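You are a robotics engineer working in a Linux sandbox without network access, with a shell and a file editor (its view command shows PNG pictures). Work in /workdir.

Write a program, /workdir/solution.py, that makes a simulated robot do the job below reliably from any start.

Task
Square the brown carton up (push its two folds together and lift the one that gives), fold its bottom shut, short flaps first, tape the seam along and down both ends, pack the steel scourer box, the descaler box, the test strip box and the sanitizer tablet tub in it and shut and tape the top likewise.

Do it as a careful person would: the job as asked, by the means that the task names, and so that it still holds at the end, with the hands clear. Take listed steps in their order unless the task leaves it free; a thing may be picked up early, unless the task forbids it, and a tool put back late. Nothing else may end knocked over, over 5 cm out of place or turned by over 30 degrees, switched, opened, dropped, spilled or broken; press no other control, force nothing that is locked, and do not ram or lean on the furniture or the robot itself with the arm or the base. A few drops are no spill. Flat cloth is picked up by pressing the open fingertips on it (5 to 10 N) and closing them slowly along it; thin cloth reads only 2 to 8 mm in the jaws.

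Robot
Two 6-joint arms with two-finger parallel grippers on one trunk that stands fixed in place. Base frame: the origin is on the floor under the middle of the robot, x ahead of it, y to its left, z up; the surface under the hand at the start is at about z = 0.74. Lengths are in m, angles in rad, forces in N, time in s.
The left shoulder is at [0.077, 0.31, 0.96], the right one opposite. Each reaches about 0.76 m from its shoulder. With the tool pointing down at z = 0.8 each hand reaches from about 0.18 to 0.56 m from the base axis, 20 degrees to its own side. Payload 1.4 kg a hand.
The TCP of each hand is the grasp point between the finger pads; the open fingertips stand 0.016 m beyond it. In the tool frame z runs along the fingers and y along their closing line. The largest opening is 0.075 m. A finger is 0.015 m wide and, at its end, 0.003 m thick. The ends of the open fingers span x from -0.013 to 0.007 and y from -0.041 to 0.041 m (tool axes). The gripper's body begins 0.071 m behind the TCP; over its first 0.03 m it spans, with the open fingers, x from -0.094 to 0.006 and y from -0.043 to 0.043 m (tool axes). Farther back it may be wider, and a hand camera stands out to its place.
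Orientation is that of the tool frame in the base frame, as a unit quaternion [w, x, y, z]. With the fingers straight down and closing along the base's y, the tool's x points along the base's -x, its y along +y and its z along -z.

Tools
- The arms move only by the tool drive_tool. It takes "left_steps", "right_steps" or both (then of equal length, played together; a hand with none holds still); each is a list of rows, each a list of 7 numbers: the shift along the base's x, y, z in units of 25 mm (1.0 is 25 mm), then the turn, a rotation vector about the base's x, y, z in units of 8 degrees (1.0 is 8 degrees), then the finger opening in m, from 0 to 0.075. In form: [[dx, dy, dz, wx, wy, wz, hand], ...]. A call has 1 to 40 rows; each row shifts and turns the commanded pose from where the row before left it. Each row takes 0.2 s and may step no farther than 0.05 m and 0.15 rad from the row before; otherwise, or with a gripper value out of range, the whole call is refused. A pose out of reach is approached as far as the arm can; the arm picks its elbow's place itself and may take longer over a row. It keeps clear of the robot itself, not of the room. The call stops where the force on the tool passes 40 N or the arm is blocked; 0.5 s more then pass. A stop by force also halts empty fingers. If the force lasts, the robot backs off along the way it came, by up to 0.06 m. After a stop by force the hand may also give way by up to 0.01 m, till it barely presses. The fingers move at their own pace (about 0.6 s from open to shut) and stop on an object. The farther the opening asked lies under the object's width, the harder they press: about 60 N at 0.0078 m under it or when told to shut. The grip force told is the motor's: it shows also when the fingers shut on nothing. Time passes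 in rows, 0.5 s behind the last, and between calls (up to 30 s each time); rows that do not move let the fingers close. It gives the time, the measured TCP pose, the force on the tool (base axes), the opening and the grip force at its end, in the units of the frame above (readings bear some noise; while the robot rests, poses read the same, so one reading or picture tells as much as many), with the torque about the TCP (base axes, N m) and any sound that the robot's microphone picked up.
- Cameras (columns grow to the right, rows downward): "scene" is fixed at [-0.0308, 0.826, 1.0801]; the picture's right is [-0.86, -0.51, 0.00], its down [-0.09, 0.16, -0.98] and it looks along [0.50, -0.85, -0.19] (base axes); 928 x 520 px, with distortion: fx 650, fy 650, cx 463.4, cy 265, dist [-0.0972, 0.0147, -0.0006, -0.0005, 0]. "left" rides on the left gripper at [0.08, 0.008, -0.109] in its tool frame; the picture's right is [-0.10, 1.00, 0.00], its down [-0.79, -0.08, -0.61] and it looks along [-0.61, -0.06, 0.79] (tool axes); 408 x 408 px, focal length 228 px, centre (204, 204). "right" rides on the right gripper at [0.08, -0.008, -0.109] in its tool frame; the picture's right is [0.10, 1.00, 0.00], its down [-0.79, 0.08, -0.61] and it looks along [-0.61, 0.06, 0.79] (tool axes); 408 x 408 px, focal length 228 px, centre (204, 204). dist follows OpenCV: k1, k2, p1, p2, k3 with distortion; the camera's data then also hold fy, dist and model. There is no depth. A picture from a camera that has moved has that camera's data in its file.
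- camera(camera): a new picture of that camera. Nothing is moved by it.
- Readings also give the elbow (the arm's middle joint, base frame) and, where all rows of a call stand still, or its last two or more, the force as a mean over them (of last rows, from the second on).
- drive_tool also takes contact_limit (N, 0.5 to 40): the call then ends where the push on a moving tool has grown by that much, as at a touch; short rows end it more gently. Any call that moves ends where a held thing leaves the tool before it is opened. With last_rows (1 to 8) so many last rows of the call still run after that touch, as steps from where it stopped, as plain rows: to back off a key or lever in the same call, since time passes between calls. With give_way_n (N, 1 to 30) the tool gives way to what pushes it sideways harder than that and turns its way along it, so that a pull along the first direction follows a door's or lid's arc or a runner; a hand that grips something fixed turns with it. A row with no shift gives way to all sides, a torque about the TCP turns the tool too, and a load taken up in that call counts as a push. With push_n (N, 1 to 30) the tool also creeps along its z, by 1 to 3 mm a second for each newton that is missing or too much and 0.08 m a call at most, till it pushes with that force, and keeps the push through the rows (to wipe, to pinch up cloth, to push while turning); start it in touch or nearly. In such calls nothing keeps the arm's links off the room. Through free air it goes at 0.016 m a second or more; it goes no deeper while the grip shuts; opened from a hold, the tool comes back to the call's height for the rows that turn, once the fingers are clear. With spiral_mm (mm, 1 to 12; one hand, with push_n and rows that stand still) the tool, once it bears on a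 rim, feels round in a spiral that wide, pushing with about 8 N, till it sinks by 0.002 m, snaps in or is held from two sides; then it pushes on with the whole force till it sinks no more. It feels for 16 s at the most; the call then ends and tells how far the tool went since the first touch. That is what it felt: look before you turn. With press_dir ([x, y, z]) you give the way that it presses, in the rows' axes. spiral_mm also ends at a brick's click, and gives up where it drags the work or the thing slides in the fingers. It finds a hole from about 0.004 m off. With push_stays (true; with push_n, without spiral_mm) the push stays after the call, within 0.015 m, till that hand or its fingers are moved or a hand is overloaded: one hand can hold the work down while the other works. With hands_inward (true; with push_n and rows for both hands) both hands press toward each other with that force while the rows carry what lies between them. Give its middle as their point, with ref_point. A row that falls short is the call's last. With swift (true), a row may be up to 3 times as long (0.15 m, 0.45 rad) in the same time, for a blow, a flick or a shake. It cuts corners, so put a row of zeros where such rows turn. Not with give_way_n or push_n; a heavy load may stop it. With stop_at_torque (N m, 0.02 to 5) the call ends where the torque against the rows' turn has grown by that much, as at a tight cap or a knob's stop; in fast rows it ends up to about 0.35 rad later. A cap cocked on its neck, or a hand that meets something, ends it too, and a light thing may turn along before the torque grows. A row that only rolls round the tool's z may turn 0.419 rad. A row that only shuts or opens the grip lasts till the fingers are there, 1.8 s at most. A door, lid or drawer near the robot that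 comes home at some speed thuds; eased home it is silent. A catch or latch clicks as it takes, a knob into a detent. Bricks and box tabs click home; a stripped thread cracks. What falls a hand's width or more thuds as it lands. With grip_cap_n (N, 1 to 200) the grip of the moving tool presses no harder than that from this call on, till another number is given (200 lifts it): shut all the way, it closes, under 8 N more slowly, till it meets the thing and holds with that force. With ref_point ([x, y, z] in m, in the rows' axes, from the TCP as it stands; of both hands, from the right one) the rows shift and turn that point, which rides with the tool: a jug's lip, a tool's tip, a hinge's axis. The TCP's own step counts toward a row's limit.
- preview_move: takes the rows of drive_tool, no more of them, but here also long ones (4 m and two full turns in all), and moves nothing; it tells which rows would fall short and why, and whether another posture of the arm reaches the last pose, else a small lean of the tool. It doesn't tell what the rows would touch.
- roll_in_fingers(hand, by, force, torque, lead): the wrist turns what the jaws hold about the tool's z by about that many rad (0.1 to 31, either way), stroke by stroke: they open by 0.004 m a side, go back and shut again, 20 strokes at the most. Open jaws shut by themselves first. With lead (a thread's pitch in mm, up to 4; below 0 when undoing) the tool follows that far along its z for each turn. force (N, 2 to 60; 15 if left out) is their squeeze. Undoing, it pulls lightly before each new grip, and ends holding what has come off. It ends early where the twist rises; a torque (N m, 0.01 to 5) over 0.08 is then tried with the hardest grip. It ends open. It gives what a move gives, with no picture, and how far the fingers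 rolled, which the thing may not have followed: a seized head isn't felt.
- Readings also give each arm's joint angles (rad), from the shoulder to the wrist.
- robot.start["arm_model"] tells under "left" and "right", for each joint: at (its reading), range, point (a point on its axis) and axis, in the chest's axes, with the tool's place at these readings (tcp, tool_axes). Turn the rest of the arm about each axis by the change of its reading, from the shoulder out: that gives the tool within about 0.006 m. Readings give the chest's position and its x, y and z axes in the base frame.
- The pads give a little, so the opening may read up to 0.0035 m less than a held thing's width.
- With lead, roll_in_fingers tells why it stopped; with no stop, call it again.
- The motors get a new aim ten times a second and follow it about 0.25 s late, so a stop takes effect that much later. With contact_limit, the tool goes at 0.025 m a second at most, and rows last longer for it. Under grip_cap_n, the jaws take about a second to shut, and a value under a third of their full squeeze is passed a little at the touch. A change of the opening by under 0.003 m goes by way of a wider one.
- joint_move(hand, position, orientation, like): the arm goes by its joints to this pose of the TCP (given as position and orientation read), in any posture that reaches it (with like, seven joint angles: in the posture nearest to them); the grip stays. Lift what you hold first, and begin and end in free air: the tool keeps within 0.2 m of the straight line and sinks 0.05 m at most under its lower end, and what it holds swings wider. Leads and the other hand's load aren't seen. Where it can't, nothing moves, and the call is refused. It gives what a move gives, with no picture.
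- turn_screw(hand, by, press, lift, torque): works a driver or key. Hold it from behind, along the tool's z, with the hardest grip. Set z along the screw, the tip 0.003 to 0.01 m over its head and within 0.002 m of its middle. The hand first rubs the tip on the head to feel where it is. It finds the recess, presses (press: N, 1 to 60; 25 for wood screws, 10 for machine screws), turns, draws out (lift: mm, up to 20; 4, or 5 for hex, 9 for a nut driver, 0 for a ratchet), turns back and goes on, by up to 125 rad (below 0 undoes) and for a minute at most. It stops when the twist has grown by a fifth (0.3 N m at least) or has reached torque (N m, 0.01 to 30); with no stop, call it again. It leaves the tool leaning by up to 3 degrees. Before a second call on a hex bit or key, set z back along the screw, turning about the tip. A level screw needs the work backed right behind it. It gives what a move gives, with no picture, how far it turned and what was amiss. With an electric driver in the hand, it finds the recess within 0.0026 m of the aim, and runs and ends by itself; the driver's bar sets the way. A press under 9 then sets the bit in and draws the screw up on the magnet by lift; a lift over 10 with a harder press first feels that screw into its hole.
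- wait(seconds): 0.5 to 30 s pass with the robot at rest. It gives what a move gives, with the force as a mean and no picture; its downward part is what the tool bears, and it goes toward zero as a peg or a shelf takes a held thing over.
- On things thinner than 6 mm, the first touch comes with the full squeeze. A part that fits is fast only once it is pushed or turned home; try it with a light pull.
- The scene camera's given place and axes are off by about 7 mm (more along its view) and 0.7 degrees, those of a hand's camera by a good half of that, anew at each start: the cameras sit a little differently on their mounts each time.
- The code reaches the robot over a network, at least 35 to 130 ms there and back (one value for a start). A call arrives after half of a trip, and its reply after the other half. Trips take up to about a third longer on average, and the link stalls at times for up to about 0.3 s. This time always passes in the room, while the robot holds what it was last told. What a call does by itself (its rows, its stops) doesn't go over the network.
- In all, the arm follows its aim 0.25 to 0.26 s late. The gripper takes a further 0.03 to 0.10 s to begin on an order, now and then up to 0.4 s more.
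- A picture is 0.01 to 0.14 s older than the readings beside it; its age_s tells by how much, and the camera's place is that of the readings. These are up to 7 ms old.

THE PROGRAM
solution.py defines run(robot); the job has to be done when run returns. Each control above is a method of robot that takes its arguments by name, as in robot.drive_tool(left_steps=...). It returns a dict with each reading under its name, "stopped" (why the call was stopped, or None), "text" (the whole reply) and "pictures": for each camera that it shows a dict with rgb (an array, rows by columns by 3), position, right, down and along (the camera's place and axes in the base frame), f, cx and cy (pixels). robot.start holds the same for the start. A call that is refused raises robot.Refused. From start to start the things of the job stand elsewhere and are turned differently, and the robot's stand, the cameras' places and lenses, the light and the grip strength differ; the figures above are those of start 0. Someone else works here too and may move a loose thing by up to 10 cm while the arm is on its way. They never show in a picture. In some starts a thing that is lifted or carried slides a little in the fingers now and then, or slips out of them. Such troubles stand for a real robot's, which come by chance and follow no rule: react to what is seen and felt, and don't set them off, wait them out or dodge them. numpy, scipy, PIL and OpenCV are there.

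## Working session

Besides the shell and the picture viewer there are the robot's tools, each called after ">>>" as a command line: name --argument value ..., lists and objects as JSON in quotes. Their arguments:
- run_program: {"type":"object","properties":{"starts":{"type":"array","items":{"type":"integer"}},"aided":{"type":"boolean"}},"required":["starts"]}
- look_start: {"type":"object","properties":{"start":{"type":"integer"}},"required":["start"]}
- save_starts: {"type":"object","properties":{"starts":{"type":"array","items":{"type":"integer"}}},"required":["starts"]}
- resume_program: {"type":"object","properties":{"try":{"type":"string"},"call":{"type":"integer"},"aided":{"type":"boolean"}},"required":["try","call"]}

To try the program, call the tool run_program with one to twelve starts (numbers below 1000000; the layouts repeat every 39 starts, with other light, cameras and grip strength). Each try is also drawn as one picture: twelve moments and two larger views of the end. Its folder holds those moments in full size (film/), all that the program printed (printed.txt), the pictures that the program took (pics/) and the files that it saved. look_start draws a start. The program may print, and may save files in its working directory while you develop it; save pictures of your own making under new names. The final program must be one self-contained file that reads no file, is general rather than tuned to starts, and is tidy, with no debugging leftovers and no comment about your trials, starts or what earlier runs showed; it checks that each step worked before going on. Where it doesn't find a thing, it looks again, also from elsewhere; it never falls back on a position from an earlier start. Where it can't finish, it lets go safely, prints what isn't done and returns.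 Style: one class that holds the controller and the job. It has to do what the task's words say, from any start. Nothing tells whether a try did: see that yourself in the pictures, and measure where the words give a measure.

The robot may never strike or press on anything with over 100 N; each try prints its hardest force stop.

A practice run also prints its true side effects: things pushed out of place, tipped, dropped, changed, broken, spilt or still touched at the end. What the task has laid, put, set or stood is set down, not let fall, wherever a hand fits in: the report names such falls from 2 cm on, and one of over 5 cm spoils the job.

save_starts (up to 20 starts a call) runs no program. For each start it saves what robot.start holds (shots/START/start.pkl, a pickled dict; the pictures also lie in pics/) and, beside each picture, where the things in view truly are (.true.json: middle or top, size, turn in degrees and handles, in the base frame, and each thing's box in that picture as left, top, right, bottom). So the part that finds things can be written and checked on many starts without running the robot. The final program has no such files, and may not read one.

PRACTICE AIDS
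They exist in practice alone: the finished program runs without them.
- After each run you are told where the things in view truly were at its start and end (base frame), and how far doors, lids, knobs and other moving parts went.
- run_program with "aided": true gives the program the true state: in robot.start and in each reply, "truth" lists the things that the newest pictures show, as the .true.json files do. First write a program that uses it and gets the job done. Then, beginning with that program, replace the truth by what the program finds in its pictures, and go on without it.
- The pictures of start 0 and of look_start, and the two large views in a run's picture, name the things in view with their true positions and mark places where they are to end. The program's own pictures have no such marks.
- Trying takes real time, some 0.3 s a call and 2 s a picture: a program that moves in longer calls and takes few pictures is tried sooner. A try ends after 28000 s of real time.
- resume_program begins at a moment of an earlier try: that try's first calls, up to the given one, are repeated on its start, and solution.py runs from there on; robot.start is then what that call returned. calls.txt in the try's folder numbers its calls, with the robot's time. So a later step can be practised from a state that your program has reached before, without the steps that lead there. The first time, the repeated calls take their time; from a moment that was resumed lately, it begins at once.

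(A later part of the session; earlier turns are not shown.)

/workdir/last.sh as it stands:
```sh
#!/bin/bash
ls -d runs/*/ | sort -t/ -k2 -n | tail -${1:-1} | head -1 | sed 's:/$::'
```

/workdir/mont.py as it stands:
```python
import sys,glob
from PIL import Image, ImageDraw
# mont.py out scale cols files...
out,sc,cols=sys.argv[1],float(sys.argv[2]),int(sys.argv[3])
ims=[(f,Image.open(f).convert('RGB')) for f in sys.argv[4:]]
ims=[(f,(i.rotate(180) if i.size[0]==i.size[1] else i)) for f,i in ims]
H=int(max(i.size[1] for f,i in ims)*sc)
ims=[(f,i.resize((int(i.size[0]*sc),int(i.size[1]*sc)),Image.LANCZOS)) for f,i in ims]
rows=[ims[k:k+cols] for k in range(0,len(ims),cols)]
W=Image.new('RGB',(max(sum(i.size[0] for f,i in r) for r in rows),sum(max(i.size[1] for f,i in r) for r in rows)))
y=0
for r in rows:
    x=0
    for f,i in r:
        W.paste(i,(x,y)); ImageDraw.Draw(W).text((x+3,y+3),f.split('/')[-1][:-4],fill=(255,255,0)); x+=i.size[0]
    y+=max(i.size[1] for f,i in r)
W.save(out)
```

>>> run_program --starts '[8]' --aided true

```text
start 8: the program ran to its end; ended at 54 s after 45 calls; force stops 0; side effects: none; picture: runs/016_start8/film.png
truly, at the start (base frame, m): brown carton middle [0.39, -0.165, 0.742], turned -90.0 degrees; steel scourer box middle [0.263, 0.018, 0.762], turned 106.0 degrees; brown carton inside top [0.34, -0.165, 0.828], turned -90.0 degrees; descaler box middle [0.454, 0.034, 0.758], turned -130.0 degrees; test strip box middle [0.321, 0.119, 0.753], turned -21.0 degrees; sanitizer tablet tub middle [0.557, 0.027, 0.762], turned -147.0 degrees; brown carton front bottom flap middle [0.291, -0.165, 0.742], turned to 0.0 degrees (shut 90.0, open 0.0); brown carton left bottom flap middle [0.295, -0.13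, 0.749], turned to 0.0 degrees (shut 90.0, open 0.0); brown carton back bottom flap middle [0.291, -0.335, 0.752], turned to 0.0 degrees (shut 90.0, open 0.0); brown carton left wall middle [0.39, -0.13, 0.749], turned to 2.0 degrees (shut 90.0, open 0.0); brown carton back wall middle [0.39, -0.335, 0.752], turned to 178.0 degrees (shut 90.0, open 0.0); brown carton front top flap middle [0.489, -0.165, 0.742], turned to 0.0 degrees (shut 90.0, open 0.0); brown carton left top flap middle [0.485, -0.13, 0.749], turned to 0.0 degrees (shut 90.0, open 0.0); brown carton back top flap middle [0.489, -0.335, 0.752], turned to 0.0 degrees (shut 90.0, open 0.0); blue tea towel middle [0.382, 0.302, 0.764], its own corners [[0.32, 0.398, 0.742], [0.338, 0.267, 0.741], [0.362, 0.2, 0.742], [0.518, 0.381, 0.742]], 27% lying open; red tape gun middle [0.399, -0.54, 0.769], turned 0.0 degrees
truly, at the end (base frame, m): brown carton middle [0.394, -0.175, 0.742], turned -94.0 degrees; steel scourer box middle [0.262, 0.03, 0.762], turned 104.0 degrees; descaler box middle [0.454, 0.034, 0.758], turned -130.0 degrees; test strip box middle [0.321, 0.119, 0.753], turned -21.0 degrees; sanitizer tablet tub middle [0.557, 0.027, 0.762], turned -147.0 degrees; brown carton left bottom flap middle [0.305, -0.097, 0.813], turned to 1.3 degrees (shut 90.0, open 0.0); brown carton left wall middle [0.4, -0.103, 0.814], turned to 54.5 degrees (shut 90.0, open 0.0); brown carton front bottom flap middle [0.296, -0.168, 0.742], turned to 0.1 degrees (shut 90.0, open 0.0); brown carton back wall middle [0.387, -0.273, 0.884], turned to 125.5 degrees (shut 90.0, open 0.0); brown carton right wall middle [0.382, -0.346, 0.812], turned to 54.5 degrees (shut 90.0, open 0.0); brown carton right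 bottom flap middle [0.288, -0.339, 0.812], turned to -0.0 degrees (shut 90.0, open 0.0); brown carton back bottom flap middle [0.289, -0.266, 0.884], turned to -0.4 degrees (shut 90.0, open 0.0); brown carton left top flap middle [0.494, -0.11, 0.814], turned to 0.0 degrees (shut 90.0, open 0.0); brown carton right top flap middle [0.477, -0.352, 0.812], turned to -0.0 degrees (shut 90.0, open 0.0); brown carton back top flap middle [0.486, -0.28, 0.884], turned to 0.0 degrees (shut 90.0, open 0.0); brown carton front top flap middle [0.493, -0.182, 0.742], turned to 0.7 degrees (shut 90.0, open 0.0)
truly, parts that move: brown carton front bottom flap turns from 90 (shut) to 0 (open) degrees: 0 at the start, 0 to 0.1 on the way, 0.1 at the end; brown carton left bottom flap turns from 90 (shut) to 0 (open) degrees: 0 at the start, 0 to 5.6 on the way, 1.3 at the end; brown carton back bottom flap turns from 90 (shut) to 0 (open) degrees: 0 at the start, -0.4 to 0 on the way, -0.4 at the end; brown carton left wall turns from 90 (shut) to 0 (open) degrees: 2 at the start, 2 to 118 on the way, 54.5 at the end; brown carton back wall turns from 90 (shut) to 0 (open) degrees: 178 at the start, 62 to 178 on the way, 125.5 at the end; brown carton front top flap turns from 90 (shut) to 0 (open) degrees: 0 at the start, 0 to 0.7 on the way, 0.7 at the end; brown carton left top flap turns from 90 (shut) to 0 (open) degrees: 0 at the start, 0 to 0 on the way, 0 at the end; brown carton back top flap turns from 90 (shut) to 0 (open) degrees: 0 at the start, 0 to 0 on the way, 0 at the end
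 l 5.7 [ 0.349 -0.026  0.753] e [-11   9   0] [1.3 2.7 0.1] F [-4.4, 11.3, 22.5] w 0.0 
 r 5.7 [ 0.352 -0.445  0.773] e [ 0 -4  6] [-0.7 -0.4  0.1] F [-3.1, 0.6, 6.3] w 0.0749 
 r 13.3 [ 0.352 -0.41   0.788] e [-2  7  0] [ 1.6 -0.1  0.6] F [1.4, -24.5, 0.1] w 0.0751 
     bc back wall[0.396, -0.314, 0.761] now=174.8; bc left wall[0.399, -0.11, 0.753] now=5.2;
 r 15.9 [ 0.352 -0.407  0.808] e [1 5 2] [ 1.5 -0.1  0.3] F [-0.7, -18.0, -0.8] w 0.0751 
     bc back wall[0.396, -0.311, 0.783] now=167.4; bc left wall[0.4, -0.108, 0.764] now=12.6;
 r 18.8 [ 0.352 -0.398  0.84 ] e [2 3 2] [ 1.2 -0.3  0.2] F [0.2, -12.4, 0.2] w 0.0749 
     bc back wall[0.396, -0.301, 0.813] now=156.7; bc left wall[0.4, -0.103, 0.779] now=23.3;
 r 21.6 [ 0.352 -0.379  0.873] e [2 4 2] [ 1.4 -0.3  0.3] F [1.1, -7.7, 1.0] w 0.0749 
     bc back wall[0.397, -0.282, 0.847] now=143.3; bc left wall[0.403, -0.093, 0.796] now=36.7;
 r 24.4 [ 0.352 -0.349  0.906] e [0 7 3] [1.9 0.1 0.1] F [1.0, -4.5, 1.0] w 0.0749 
     bc back wall[0.395, -0.249, 0.882] now=126.4; bc left wall[0.403, -0.077, 0.813] now=53.6;
 r 27.2 [ 0.352 -0.312  0.93 ] e [-2 11  3] [2.7 0.7 0.3] F [1.8, -4.1, 0.1] w 0.0749 
     bc back wall[0.394, -0.209, 0.905] now=110.0; bc left wall[0.403, -0.058, 0.825] now=70.0;
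 r 30.0 [ 0.352 -0.27   0.943] e [-4 10  0] [2.9 1.6 0.3] F [2.2, -2.8, -0.5] w 0.0749 
     bc back wall[0.395, -0.17, 0.915] now=95.7; bc left wall[0.404, -0.039, 0.83] now=84.3;
 r 32.4 [ 0.352 -0.24   0.946] e [-1  7  0] [ 2.2  0.4 -0. ] F [2.9, -3.2, 2.5] w 0.0749 
     bc back wall[0.398, -0.144, 0.916] now=86.9; bc left wall[0.405, -0.027, 0.83] now=93.1;
 r 34.6 [ 0.352 -0.211  0.943] e [ 1  2 -1] [ 0.8 -0.4 -0.3] F [3.0, -3.9, 1.6] w 0.0749 
     bc back wall[0.399, -0.122, 0.913] now=77.5; bc left wall[0.405, -0.018, 0.829] now=102.5;
 r 36.8 [ 0.352 -0.182  0.936] e [-4 -4 -7] [-0.6  0.8 -0.5] F [0.7, -4.7, 2.5] w 0.0749 
     bc back wall[0.401, -0.102, 0.902] now=62.0; bc left wall[0.405, -0.019, 0.827] now=118.0;
 r 41.8 [ 0.352 -0.37   0.958] e [-3  0  0] [ 0.1  0.8 -0.1] F [-2.9, 2.5, -2.1] w 0.0749 
     bc left wall[0.4, -0.103, 0.814] now=54.5;
 r 43.6 [ 0.352 -0.43   0.958] e [-3  1  1] [0.  0.7 0.1] F [-4.3, 3.7, -1.2] w 0.0749 
     bc left wall[0.4, -0.103, 0.814] now=54.5;
     bc left wall[0.4, -0.103, 0.814] now=54.5;
```

```bash
cd /workdir
d=$(./last.sh); python3 mont.py tmp/a.png .8 3 $(ls $d/pics/*right.png | sed -n '7p;9p;11p;13p') $(ls $d/pics/*left.png | tail -1) $(ls $d/pics/*scene.png | tail -1)
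```

```text
(no output)
```

View /workdir/tmp/a.png

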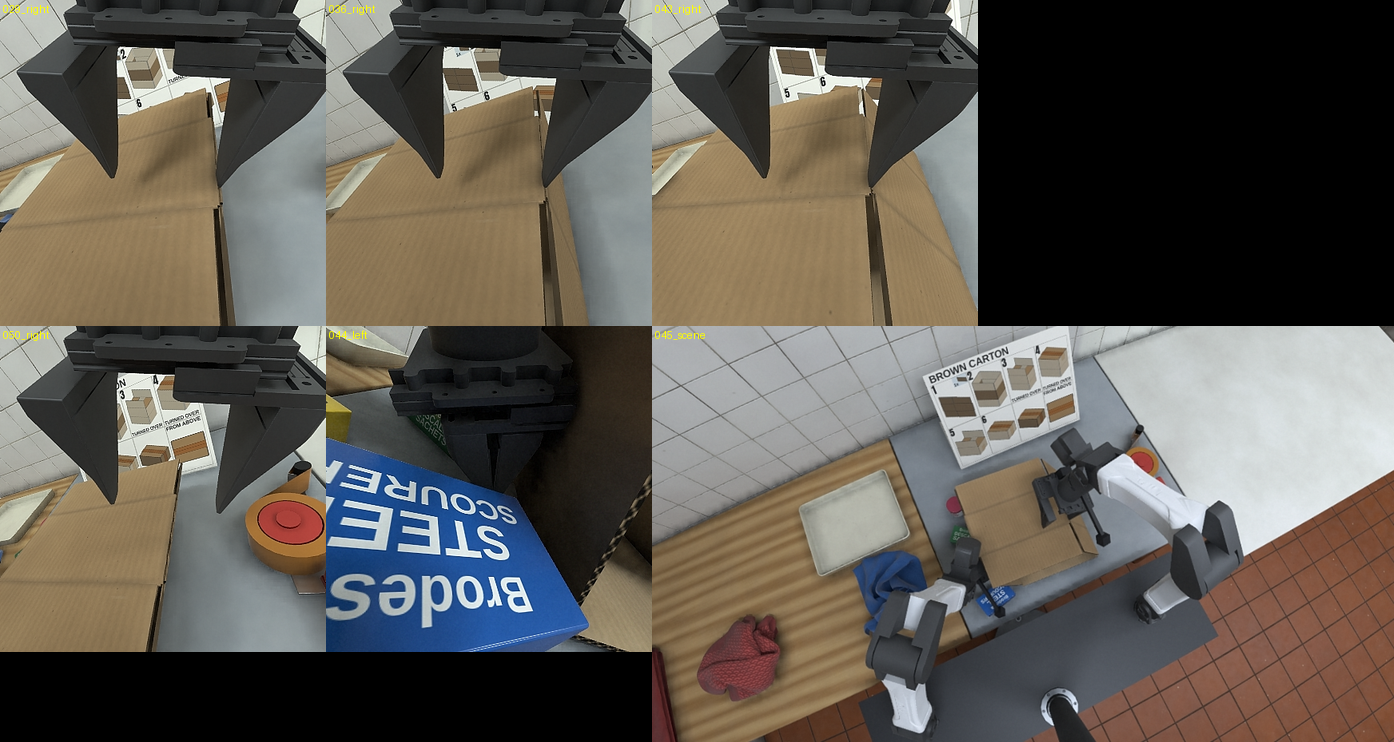

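```bash
cd /workdir; ls; ls runs; cat dev/kin.py; cat dev/bot1.py
```

```text
dev
last.sh
mk.sh
mont.py
pics
runs
shots
solution.py
start0
tmp
002_start1
004_start8
005_start8
006_start8
007_start3
008_start8
009_start8
010_start8
011_start8
012_start8
013_start8
014_start8
015_start8
016_start8
import numpy as np, cv2, pickle, time
from scipy.spatial.transform import Rotation as Ro, Slerp
np.set_printoptions(precision=4,suppress=True,linewidth=160)
def rv(v): return Ro.from_rotvec(np.asarray(v,float)).as_matrix()
def rx(a): c,s=np.cos(a),np.sin(a); return np.array([[1,0,0],[0,c,-s],[0,s,c]])
def ry(a): c,s=np.cos(a),np.sin(a); return np.array([[c,0,s],[0,1,0],[-s,0,c]])
def rz(a): c,s=np.cos(a),np.sin(a); return np.array([[c,-s,0],[s,c,0],[0,0,1]])
def Rx(d): return rx(np.radians(d))
def Ry(d): return ry(np.radians(d))
def Rz(d): return rz(np.radians(d))
def logR(R): return Ro.from_matrix(R).as_rotvec()
def qR(q): return Ro.from_quat([q[1],q[2],q[3],q[0]]).as_matrix()
DOWN=np.diag([-1.,1,-1])
R0=np.array([[0,0,1],[0,1,0],[-1,0,0.]])
SIDE={'left':1,'right':-1}
TIP=np.array([.044,0,.1663])
LO=np.array([-2.5,-1.536,.035,-1.536,-1.536,-2.059]);HI=np.array([2.5,2.059,3.054,1.536,1.536,2.059])
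def base(h): return np.array([.06,.3*SIDE[h],.96])
def angles(h,q):
    s=-SIDE[h]
    return np.array([s*q[0],q[1],q[3],q[4],-s*(q[5]-np.pi/2),s*q[6]])
def fk(h,a,full=False):
    R=rz(a[0]); S=base(h)+R@[.02,0,0]
    R=R@ry(a[1]); E=S+R@[0,0,.264]
    R=R@ry(a[2]-np.pi/2); P=E+R@[.245,0,.06]
    R=R@ry(a[3]); W=P+R@[.074,0,0]
    R=R@rz(a[4])@rx(a[5])@R0
    if full: return W+R@TIP,R,(S,E,P,W)
    return W+R@TIP,R
def ik(h,p,R):
    W=np.asarray(p)-R@TIP-base(h)
    a1=np.arctan2(W[1],W[0]); M=rz(-a1)@R@R0.T
    a5=np.arcsin(np.clip(M[1,0],-1,1)); ph=np.arctan2(-M[2,0],M[0,0])
    if ph<-np.pi/2: ph+=2*np.pi
    a6=np.arctan2(-M[1,2],M[1,1])
    r=np.hypot(W[0],W[1])-.02-.074*np.cos(ph); z=W[2]+.074*np.sin(ph)
    l1,l2=.264,np.hypot(.245,.06); d=np.hypot(r,z)
    c=(d*d-l1*l1-l2*l2)/(2*l1*l2)
    if abs(c)>1: return None
    e=np.arccos(c)
    a2=np.arctan2(r,z)-np.arctan2(l2*np.sin(e),l1+l2*np.cos(e))
    a3=e+np.arctan2(.06,.245)
    return np.array([a1,a2,a3,ph-a2-a3+np.pi/2,a5,a6])
def margin(h,p,R):
    a=ik(h,p,R)
    if a is None: return -1
    m=np.minimum(a-LO,HI-a); m[2]=min(m[2],a[2]-.45)
    return m.min()
def tool(z,x):
    z=np.array(z,float);z/=np.linalg.norm(z);x=np.array(x,float);x-=z*(x@z);x/=np.linalg.norm(x)
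    return np.c_[x,np.cross(z,x),z]
def jac(h,a):
    p,R,(S,E,P,W)=fk(h,a,True)
    z=np.array([0,0,1.]); y=rz(a[0])[:,1]; n=rz(a[0])@ry(a[1]+a[2]+a[3]-np.pi/2)[:,2]
    return np.array([[*np.cross(u,p-o),*u] for u,o in zip((z,y,y,y,n,R[:,2]),(base(h),S,E,P,W,W))]).T
KP=np.array([80,80,80,10,10,10.])
FR=np.radians([.3,.9,.9,1.4,.3,1.0])
class Bot:
    def __init__(s,robot):
        s.r=robot; s.o=robot.start; s.log=[]; s.jl=False; s.hist=[]
        s.w={h:min(.075,s.o[h+'_width']) for h in SIDE}
        s.cmd={h:s.pose(h) for h in SIDE}
        s.des={h:s.pose(h) for h in SIDE}
        s.fo={h:np.zeros(6) for h in SIDE}; s.bias={h:np.zeros(6) for h in SIDE}; s.F={h:np.zeros(3) for h in SIDE}
    def pose(s,h): return np.array(s.o[h+'_position']),qR(s.o[h+'_orientation'])
    def q(s,h): return angles(h,s.o[h+'_joint angles'])
    def state(s): return dict(w=s.w,cmd=s.cmd,des=s.des,fo=s.fo,bias=s.bias,F=s.F)
    def mark(s,name,**kw):
        print('MARK',name); pickle.dump(dict(s.state(),**kw),open(f'mark_{name}.pkl','wb'))
    def restore(s,blob):
        s.__dict__.update(pickle.loads(blob))
    def go(s,v=.03,tag='',n=1,fix=0,**kw):
        """left/right: (p,R,w,F) or a list of them"""
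        T={}
        for h in SIDE:
            if h in kw:
                t=kw.pop(h); t=t if isinstance(t,list) else [t]
                cur=[*s.des[h],s.w[h],s.F[h]]; T[h]=[cur]
                for x in t:
                    x=list(x)+[None]*3
                    cur=[c if y is None else np.array(y,float) for c,y in zip(cur,x)]; T[h].append(cur)
        m=max(len(t) for t in T.values())
        for t in T.values(): t+=[t[-1]]*(m-len(t))
        P={h:[] for h in T}
        for k in range(1,m):
            c=n
            for t in T.values():
                c=max(c,int(np.ceil(np.linalg.norm(t[k][0]-t[k-1][0])/v+np.linalg.norm(t[k][3]-t[k-1][3])/2.5)),int(np.ceil(np.linalg.norm(logR(t[k][1]@t[k-1][1].T))/min(.1,v*5))))
            for h,t in T.items():
                a,b=t[k-1],t[k]; w=logR(b[1]@a[1].T)
                for f in np.arange(1,c+1)/c: P[h].append((a[0]+f*(b[0]-a[0]),rv(w*f)@a[1],float(b[2]),a[3]+f*(b[3]-a[3])))
        rows={}
        for h in T:
            last=ik(h,*s.des[h]); rows[h]=[]
            for p,R,w,F in P[h]:
                a=ik(h,p,R)
                if a is None or (a<LO).any() or (a>HI).any(): s.save(); raise RuntimeError(f'unreachable {h} {p} {a}')
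                s.fo[h]=np.clip(s.fo[h]+2*(a-last),-FR,FR); last=a
                qc=np.clip(a+s.fo[h]+s.bias[h]+jac(h,a)[:3].T@F/KP,LO+.01,HI-.01)
                pc,Rc=fk(h,qc); p0,R_=s.cmd[h]
                d=pc-p0; t=logR(Rc@R_.T); f=min(1,.049/max(1e-9,np.linalg.norm(d)),.148/max(1e-9,np.linalg.norm(t)))
                rows[h].append([*map(float,d*f/.025),*map(float,np.degrees(t*f)/8),w]); s.cmd[h]=(p0+d*f,rv(t*f)@R_)
            s.des[h]=(p,R); s.w[h]=w; s.F[h]=F
        N=len(rows[h])
        for k in range(0,N,40):
            s.o=s.r.drive_tool(**{h+'_steps':rows[h][k:k+40] for h in T},**kw)
            extra=[l for l in s.o['text'].split('\n') if not l.startswith(('left_','right_','t:','chest','left joints','right joints'))]
            if extra: print('  >>',extra)
            if s.o['stopped']:
                for h in T: s.cmd[h]=s.des[h]=s.pose(h)
                break
        for h in T:
            p,R=s.pose(h); a=ik(h,*s.des[h]); qc=ik(h,*s.cmd[h])
            s.hist.append((h,a,qc,s.q(h),s.fo[h].copy(),s.o[h+'_wrist_force'],s.o[h+'_ft_torque']))
            if not fix and tag!='-': print(tag,h[0],s.o['t'],np.round(s.des[h][0],3),'e',np.round((p-s.des[h][0])*1e3).astype(int),np.round(np.degrees(logR(R@s.des[h][1].T)),1),'F',s.o[h+'_wrist_force'],'w',s.o[h+'_width'],s.o['stopped'] or '')
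        if fix:
            for h in T: s.bias[h]+=ik(h,*s.des[h])-s.q(h)
            s.go(tag=tag,n=2,fix=fix-1,**{h:(None,) for h in T})
        return s.o
    def snap(s,*cams):
        for c in cams:
            o=s.r.camera(camera=c); o['state']={k:v for k,v in s.o.items() if k not in('pictures','truth')}; o['fo']=dict(s.fo); s.log.append(o)
        return o
    def things(s,n=3):
        return {t['name'].replace('brown carton','bc'):t for o in s.log[-n:] if o['state']['t']==s.o['t'] for t in o.get('truth',[])}
    def truth(s,*keys):
        print('    ',*[f"{n}{t.get('centre')}"+''.join(f' {k}={t[k]}' for k in('now','yaw','tilt') if k in t)+';' for n,t in sorted(s.things().items()) if any(k in n or k=='bc$'==n+'$' for k in keys)])
    def save(s): pickle.dump(s.log,open('log.pkl','wb')); pickle.dump(s.hist,open('hist.pkl','wb'))
```

```bash
cd /workdir; cat mk.sh last.sh mont.py dev/vis0.py; diff <(cat dev/kin.py dev/bot1.py) runs/016_start8/solution.py | sed 's/^> //'; ls runs/016_start8 runs/016_start8/film; cat runs/016_start8/calls.txt
```

```text
#!/bin/bash
cat dev/kin.py dev/bot1.py - > solution.py
#!/bin/bash
ls -d runs/*/ | sort -t/ -k2 -n | tail -${1:-1} | head -1 | sed 's:/$::'
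import sys,glob
from PIL import Image, ImageDraw
# mont.py out scale cols files...
out,sc,cols=sys.argv[1],float(sys.argv[2]),int(sys.argv[3])
ims=[(f,Image.open(f).convert('RGB')) for f in sys.argv[4:]]
ims=[(f,(i.rotate(180) if i.size[0]==i.size[1] else i)) for f,i in ims]
H=int(max(i.size[1] for f,i in ims)*sc)
ims=[(f,i.resize((int(i.size[0]*sc),int(i.size[1]*sc)),Image.LANCZOS)) for f,i in ims]
rows=[ims[k:k+cols] for k in range(0,len(ims),cols)]
W=Image.new('RGB',(max(sum(i.size[0] for f,i in r) for r in rows),sum(max(i.size[1] for f,i in r) for r in rows)))
y=0
for r in rows:
    x=0
    for f,i in r:
        W.paste(i,(x,y)); ImageDraw.Draw(W).text((x+3,y+3),f.split('/')[-1][:-4],fill=(255,255,0)); x+=i.size[0]
    y+=max(i.size[1] for f,i in r)
W.save(out)
import json,numpy as np,cv2
from PIL import Image
def load(f):
    c=json.load(open(f[:-4]+'.json')); c={k:(np.array(v) if isinstance(v,list) else v) for k,v in c.items()}
    c['rgb']=np.array(Image.open(f).convert('RGB')); return c
def camR(c): return np.c_[c['right'],c['down'],c['along']]
def proj(c,P):
    Q=(np.asarray(P)-c['position'])@camR(c); x=Q[...,0]/Q[...,2]; y=Q[...,1]/Q[...,2]
    if 'dist' in c:
        k1,k2,p1,p2,k3=c['dist']; r=x*x+y*y; g=1+k1*r+k2*r*r+k3*r**3
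        x,y=x*g+2*p1*x*y+p2*(r+2*x*x),y*g+p1*(r+2*y*y)+2*p2*x*y
    return np.stack([c['cx']+c['f']*x,c['cy']+c.get('fy',c['f'])*y],-1)
def ortho(c,z,x0,x1,y0,y1,res,grid=.05):
    X,Y=np.meshgrid(np.arange(x1,x0,-res),np.arange(y1,y0,-res),indexing='ij')
    uv=proj(c,np.stack([X,Y,0*X+z],-1)).astype(np.float32)
    im=cv2.remap(c['rgb'],uv[...,0],uv[...,1],cv2.INTER_CUBIC)
    if grid:
        for x in np.arange(np.ceil(x0/grid)*grid,x1,grid):
            r=int(round((x1-x)/res)); im[r:r+1,::3]=(0,255,255); cv2.putText(im,f'{x:.2f}',(0,r),0,.35,(0,255,255))
        for y in np.arange(np.ceil(y0/grid)*grid,y1,grid):
            r=int(round((y1-y)/res)); im[::3,r:r+1]=(0,255,255); cv2.putText(im,f'{y:.2f}',(r,10),0,.35,(0,255,255))
    return im
128a129,151
def run(robot):
    b=Bot(robot)
    RL=Rx(-32)@Ry(-22)@DOWN; RR=Rx(20)@Ry(-12)@DOWN
    off=RR@np.array([0,-.0375,.016])
    def tip(y,z): return np.array([.355,y,z])-off
    def tl(y,z): return np.array([.355,y,z])-RL@[0,0,.016]
    b.go(right=(tip(-.475,.84),RR,.075),left=(tl(-.02,.88),RL,0),tag='-')
    b.go(right=(tip(-.475,.765),),left=(tl(-.034,.765),RL,0),tag='-')
    b.go(right=(tip(-.475,.745),),left=(tl(-.034,.74),RL,0,[0,-3,-10]),v=.01)
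    z0=(b.pose('right')[0]+b.pose('right')[1]@np.array([0,-.0375,.016]))[2]+.003
    b.go(right=(tip(-.448,z0),),v=.005,tag='-')
    for F in (8,16,26):
        b.go(right=(None,None,None,[0,F,0]),left=(None,None,0,[0,-min(20,F-4),-10]),tag='-')
    for th,F in ((4,26),(11,20),(22,13),(35,10),(50,8),(65,7),(80,6),(90,5),(100,5),(110,5)):
        a=np.radians(th); d=np.array([0,.24+.17*np.cos(a),-.17*np.sin(a)]); d/=np.linalg.norm(d)
        b.go(right=(tip(-.44+.17*(1-np.cos(a)),z0+.17*np.sin(a)-.006),None,None,F*d),left=(None,None,0,[0,-max(0,min(20,F-4)),-8]),v=.008,tag='-')
        b.go(right=(None,))
        b.snap('right'); b.truth('left wall','back wall')
    b.snap('left','scene')
    b.go(right=(tip(-.40,.93),None,None,[0,0,0]),v=.01); b.snap('right'); b.truth('left wall')
    b.go(right=(tip(-.46,.93),None,None,[0,0,0]),v=.01); b.snap('right'); b.truth('left wall')
    robot.wait(seconds=10); b.snap('right'); b.truth('left wall')
    b.save()
runs/016_start8:
calls.txt
film
film.png
hist.pkl
log.pkl
pics
printed.txt
solution.py

runs/016_start8/film:
00_0s.png
01_6s.png
02_12s.png
03_18s.png
04_24s.png
05_29s.png
06_29s.png
07_35s.png
08_37s.png
09_44s.png
10_54s.png
11_54s.png
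1 2.4 s drive_tool
2 3.8 s drive_tool
3 5.7 s drive_tool
4 7.5 s drive_tool
5 8.9 s drive_tool
6 10.2 s drive_tool
7 11.6 s drive_tool
8 12.6 s drive_tool
9 13.3 s drive_tool
10 13.4 s camera
11 15.2 s drive_tool
12 15.9 s drive_tool
13 16.0 s camera
14 18.0 s drive_tool
15 18.8 s drive_tool
16 18.8 s camera
17 20.8 s drive_tool
18 21.6 s drive_tool
19 21.6 s camera
20 23.6 s drive_tool
21 24.4 s drive_tool
22 24.4 s camera
23 26.4 s drive_tool
24 27.2 s drive_tool
25 27.2 s camera
26 29.2 s drive_tool
27 30.0 s drive_tool
28 30.0 s camera
29 31.6 s drive_tool
30 32.4 s drive_tool
31 32.4 s camera
32 33.8 s drive_tool
33 34.6 s drive_tool
34 34.6 s camera
35 36.0 s drive_tool
36 36.8 s drive_tool
37 36.8 s camera
38 36.9 s camera
39 37.0 s camera
40 41.8 s drive_tool
41 41.8 s camera
42 43.6 s drive_tool
43 43.6 s camera
44 54.2 s wait
45 54.3 s camera
```

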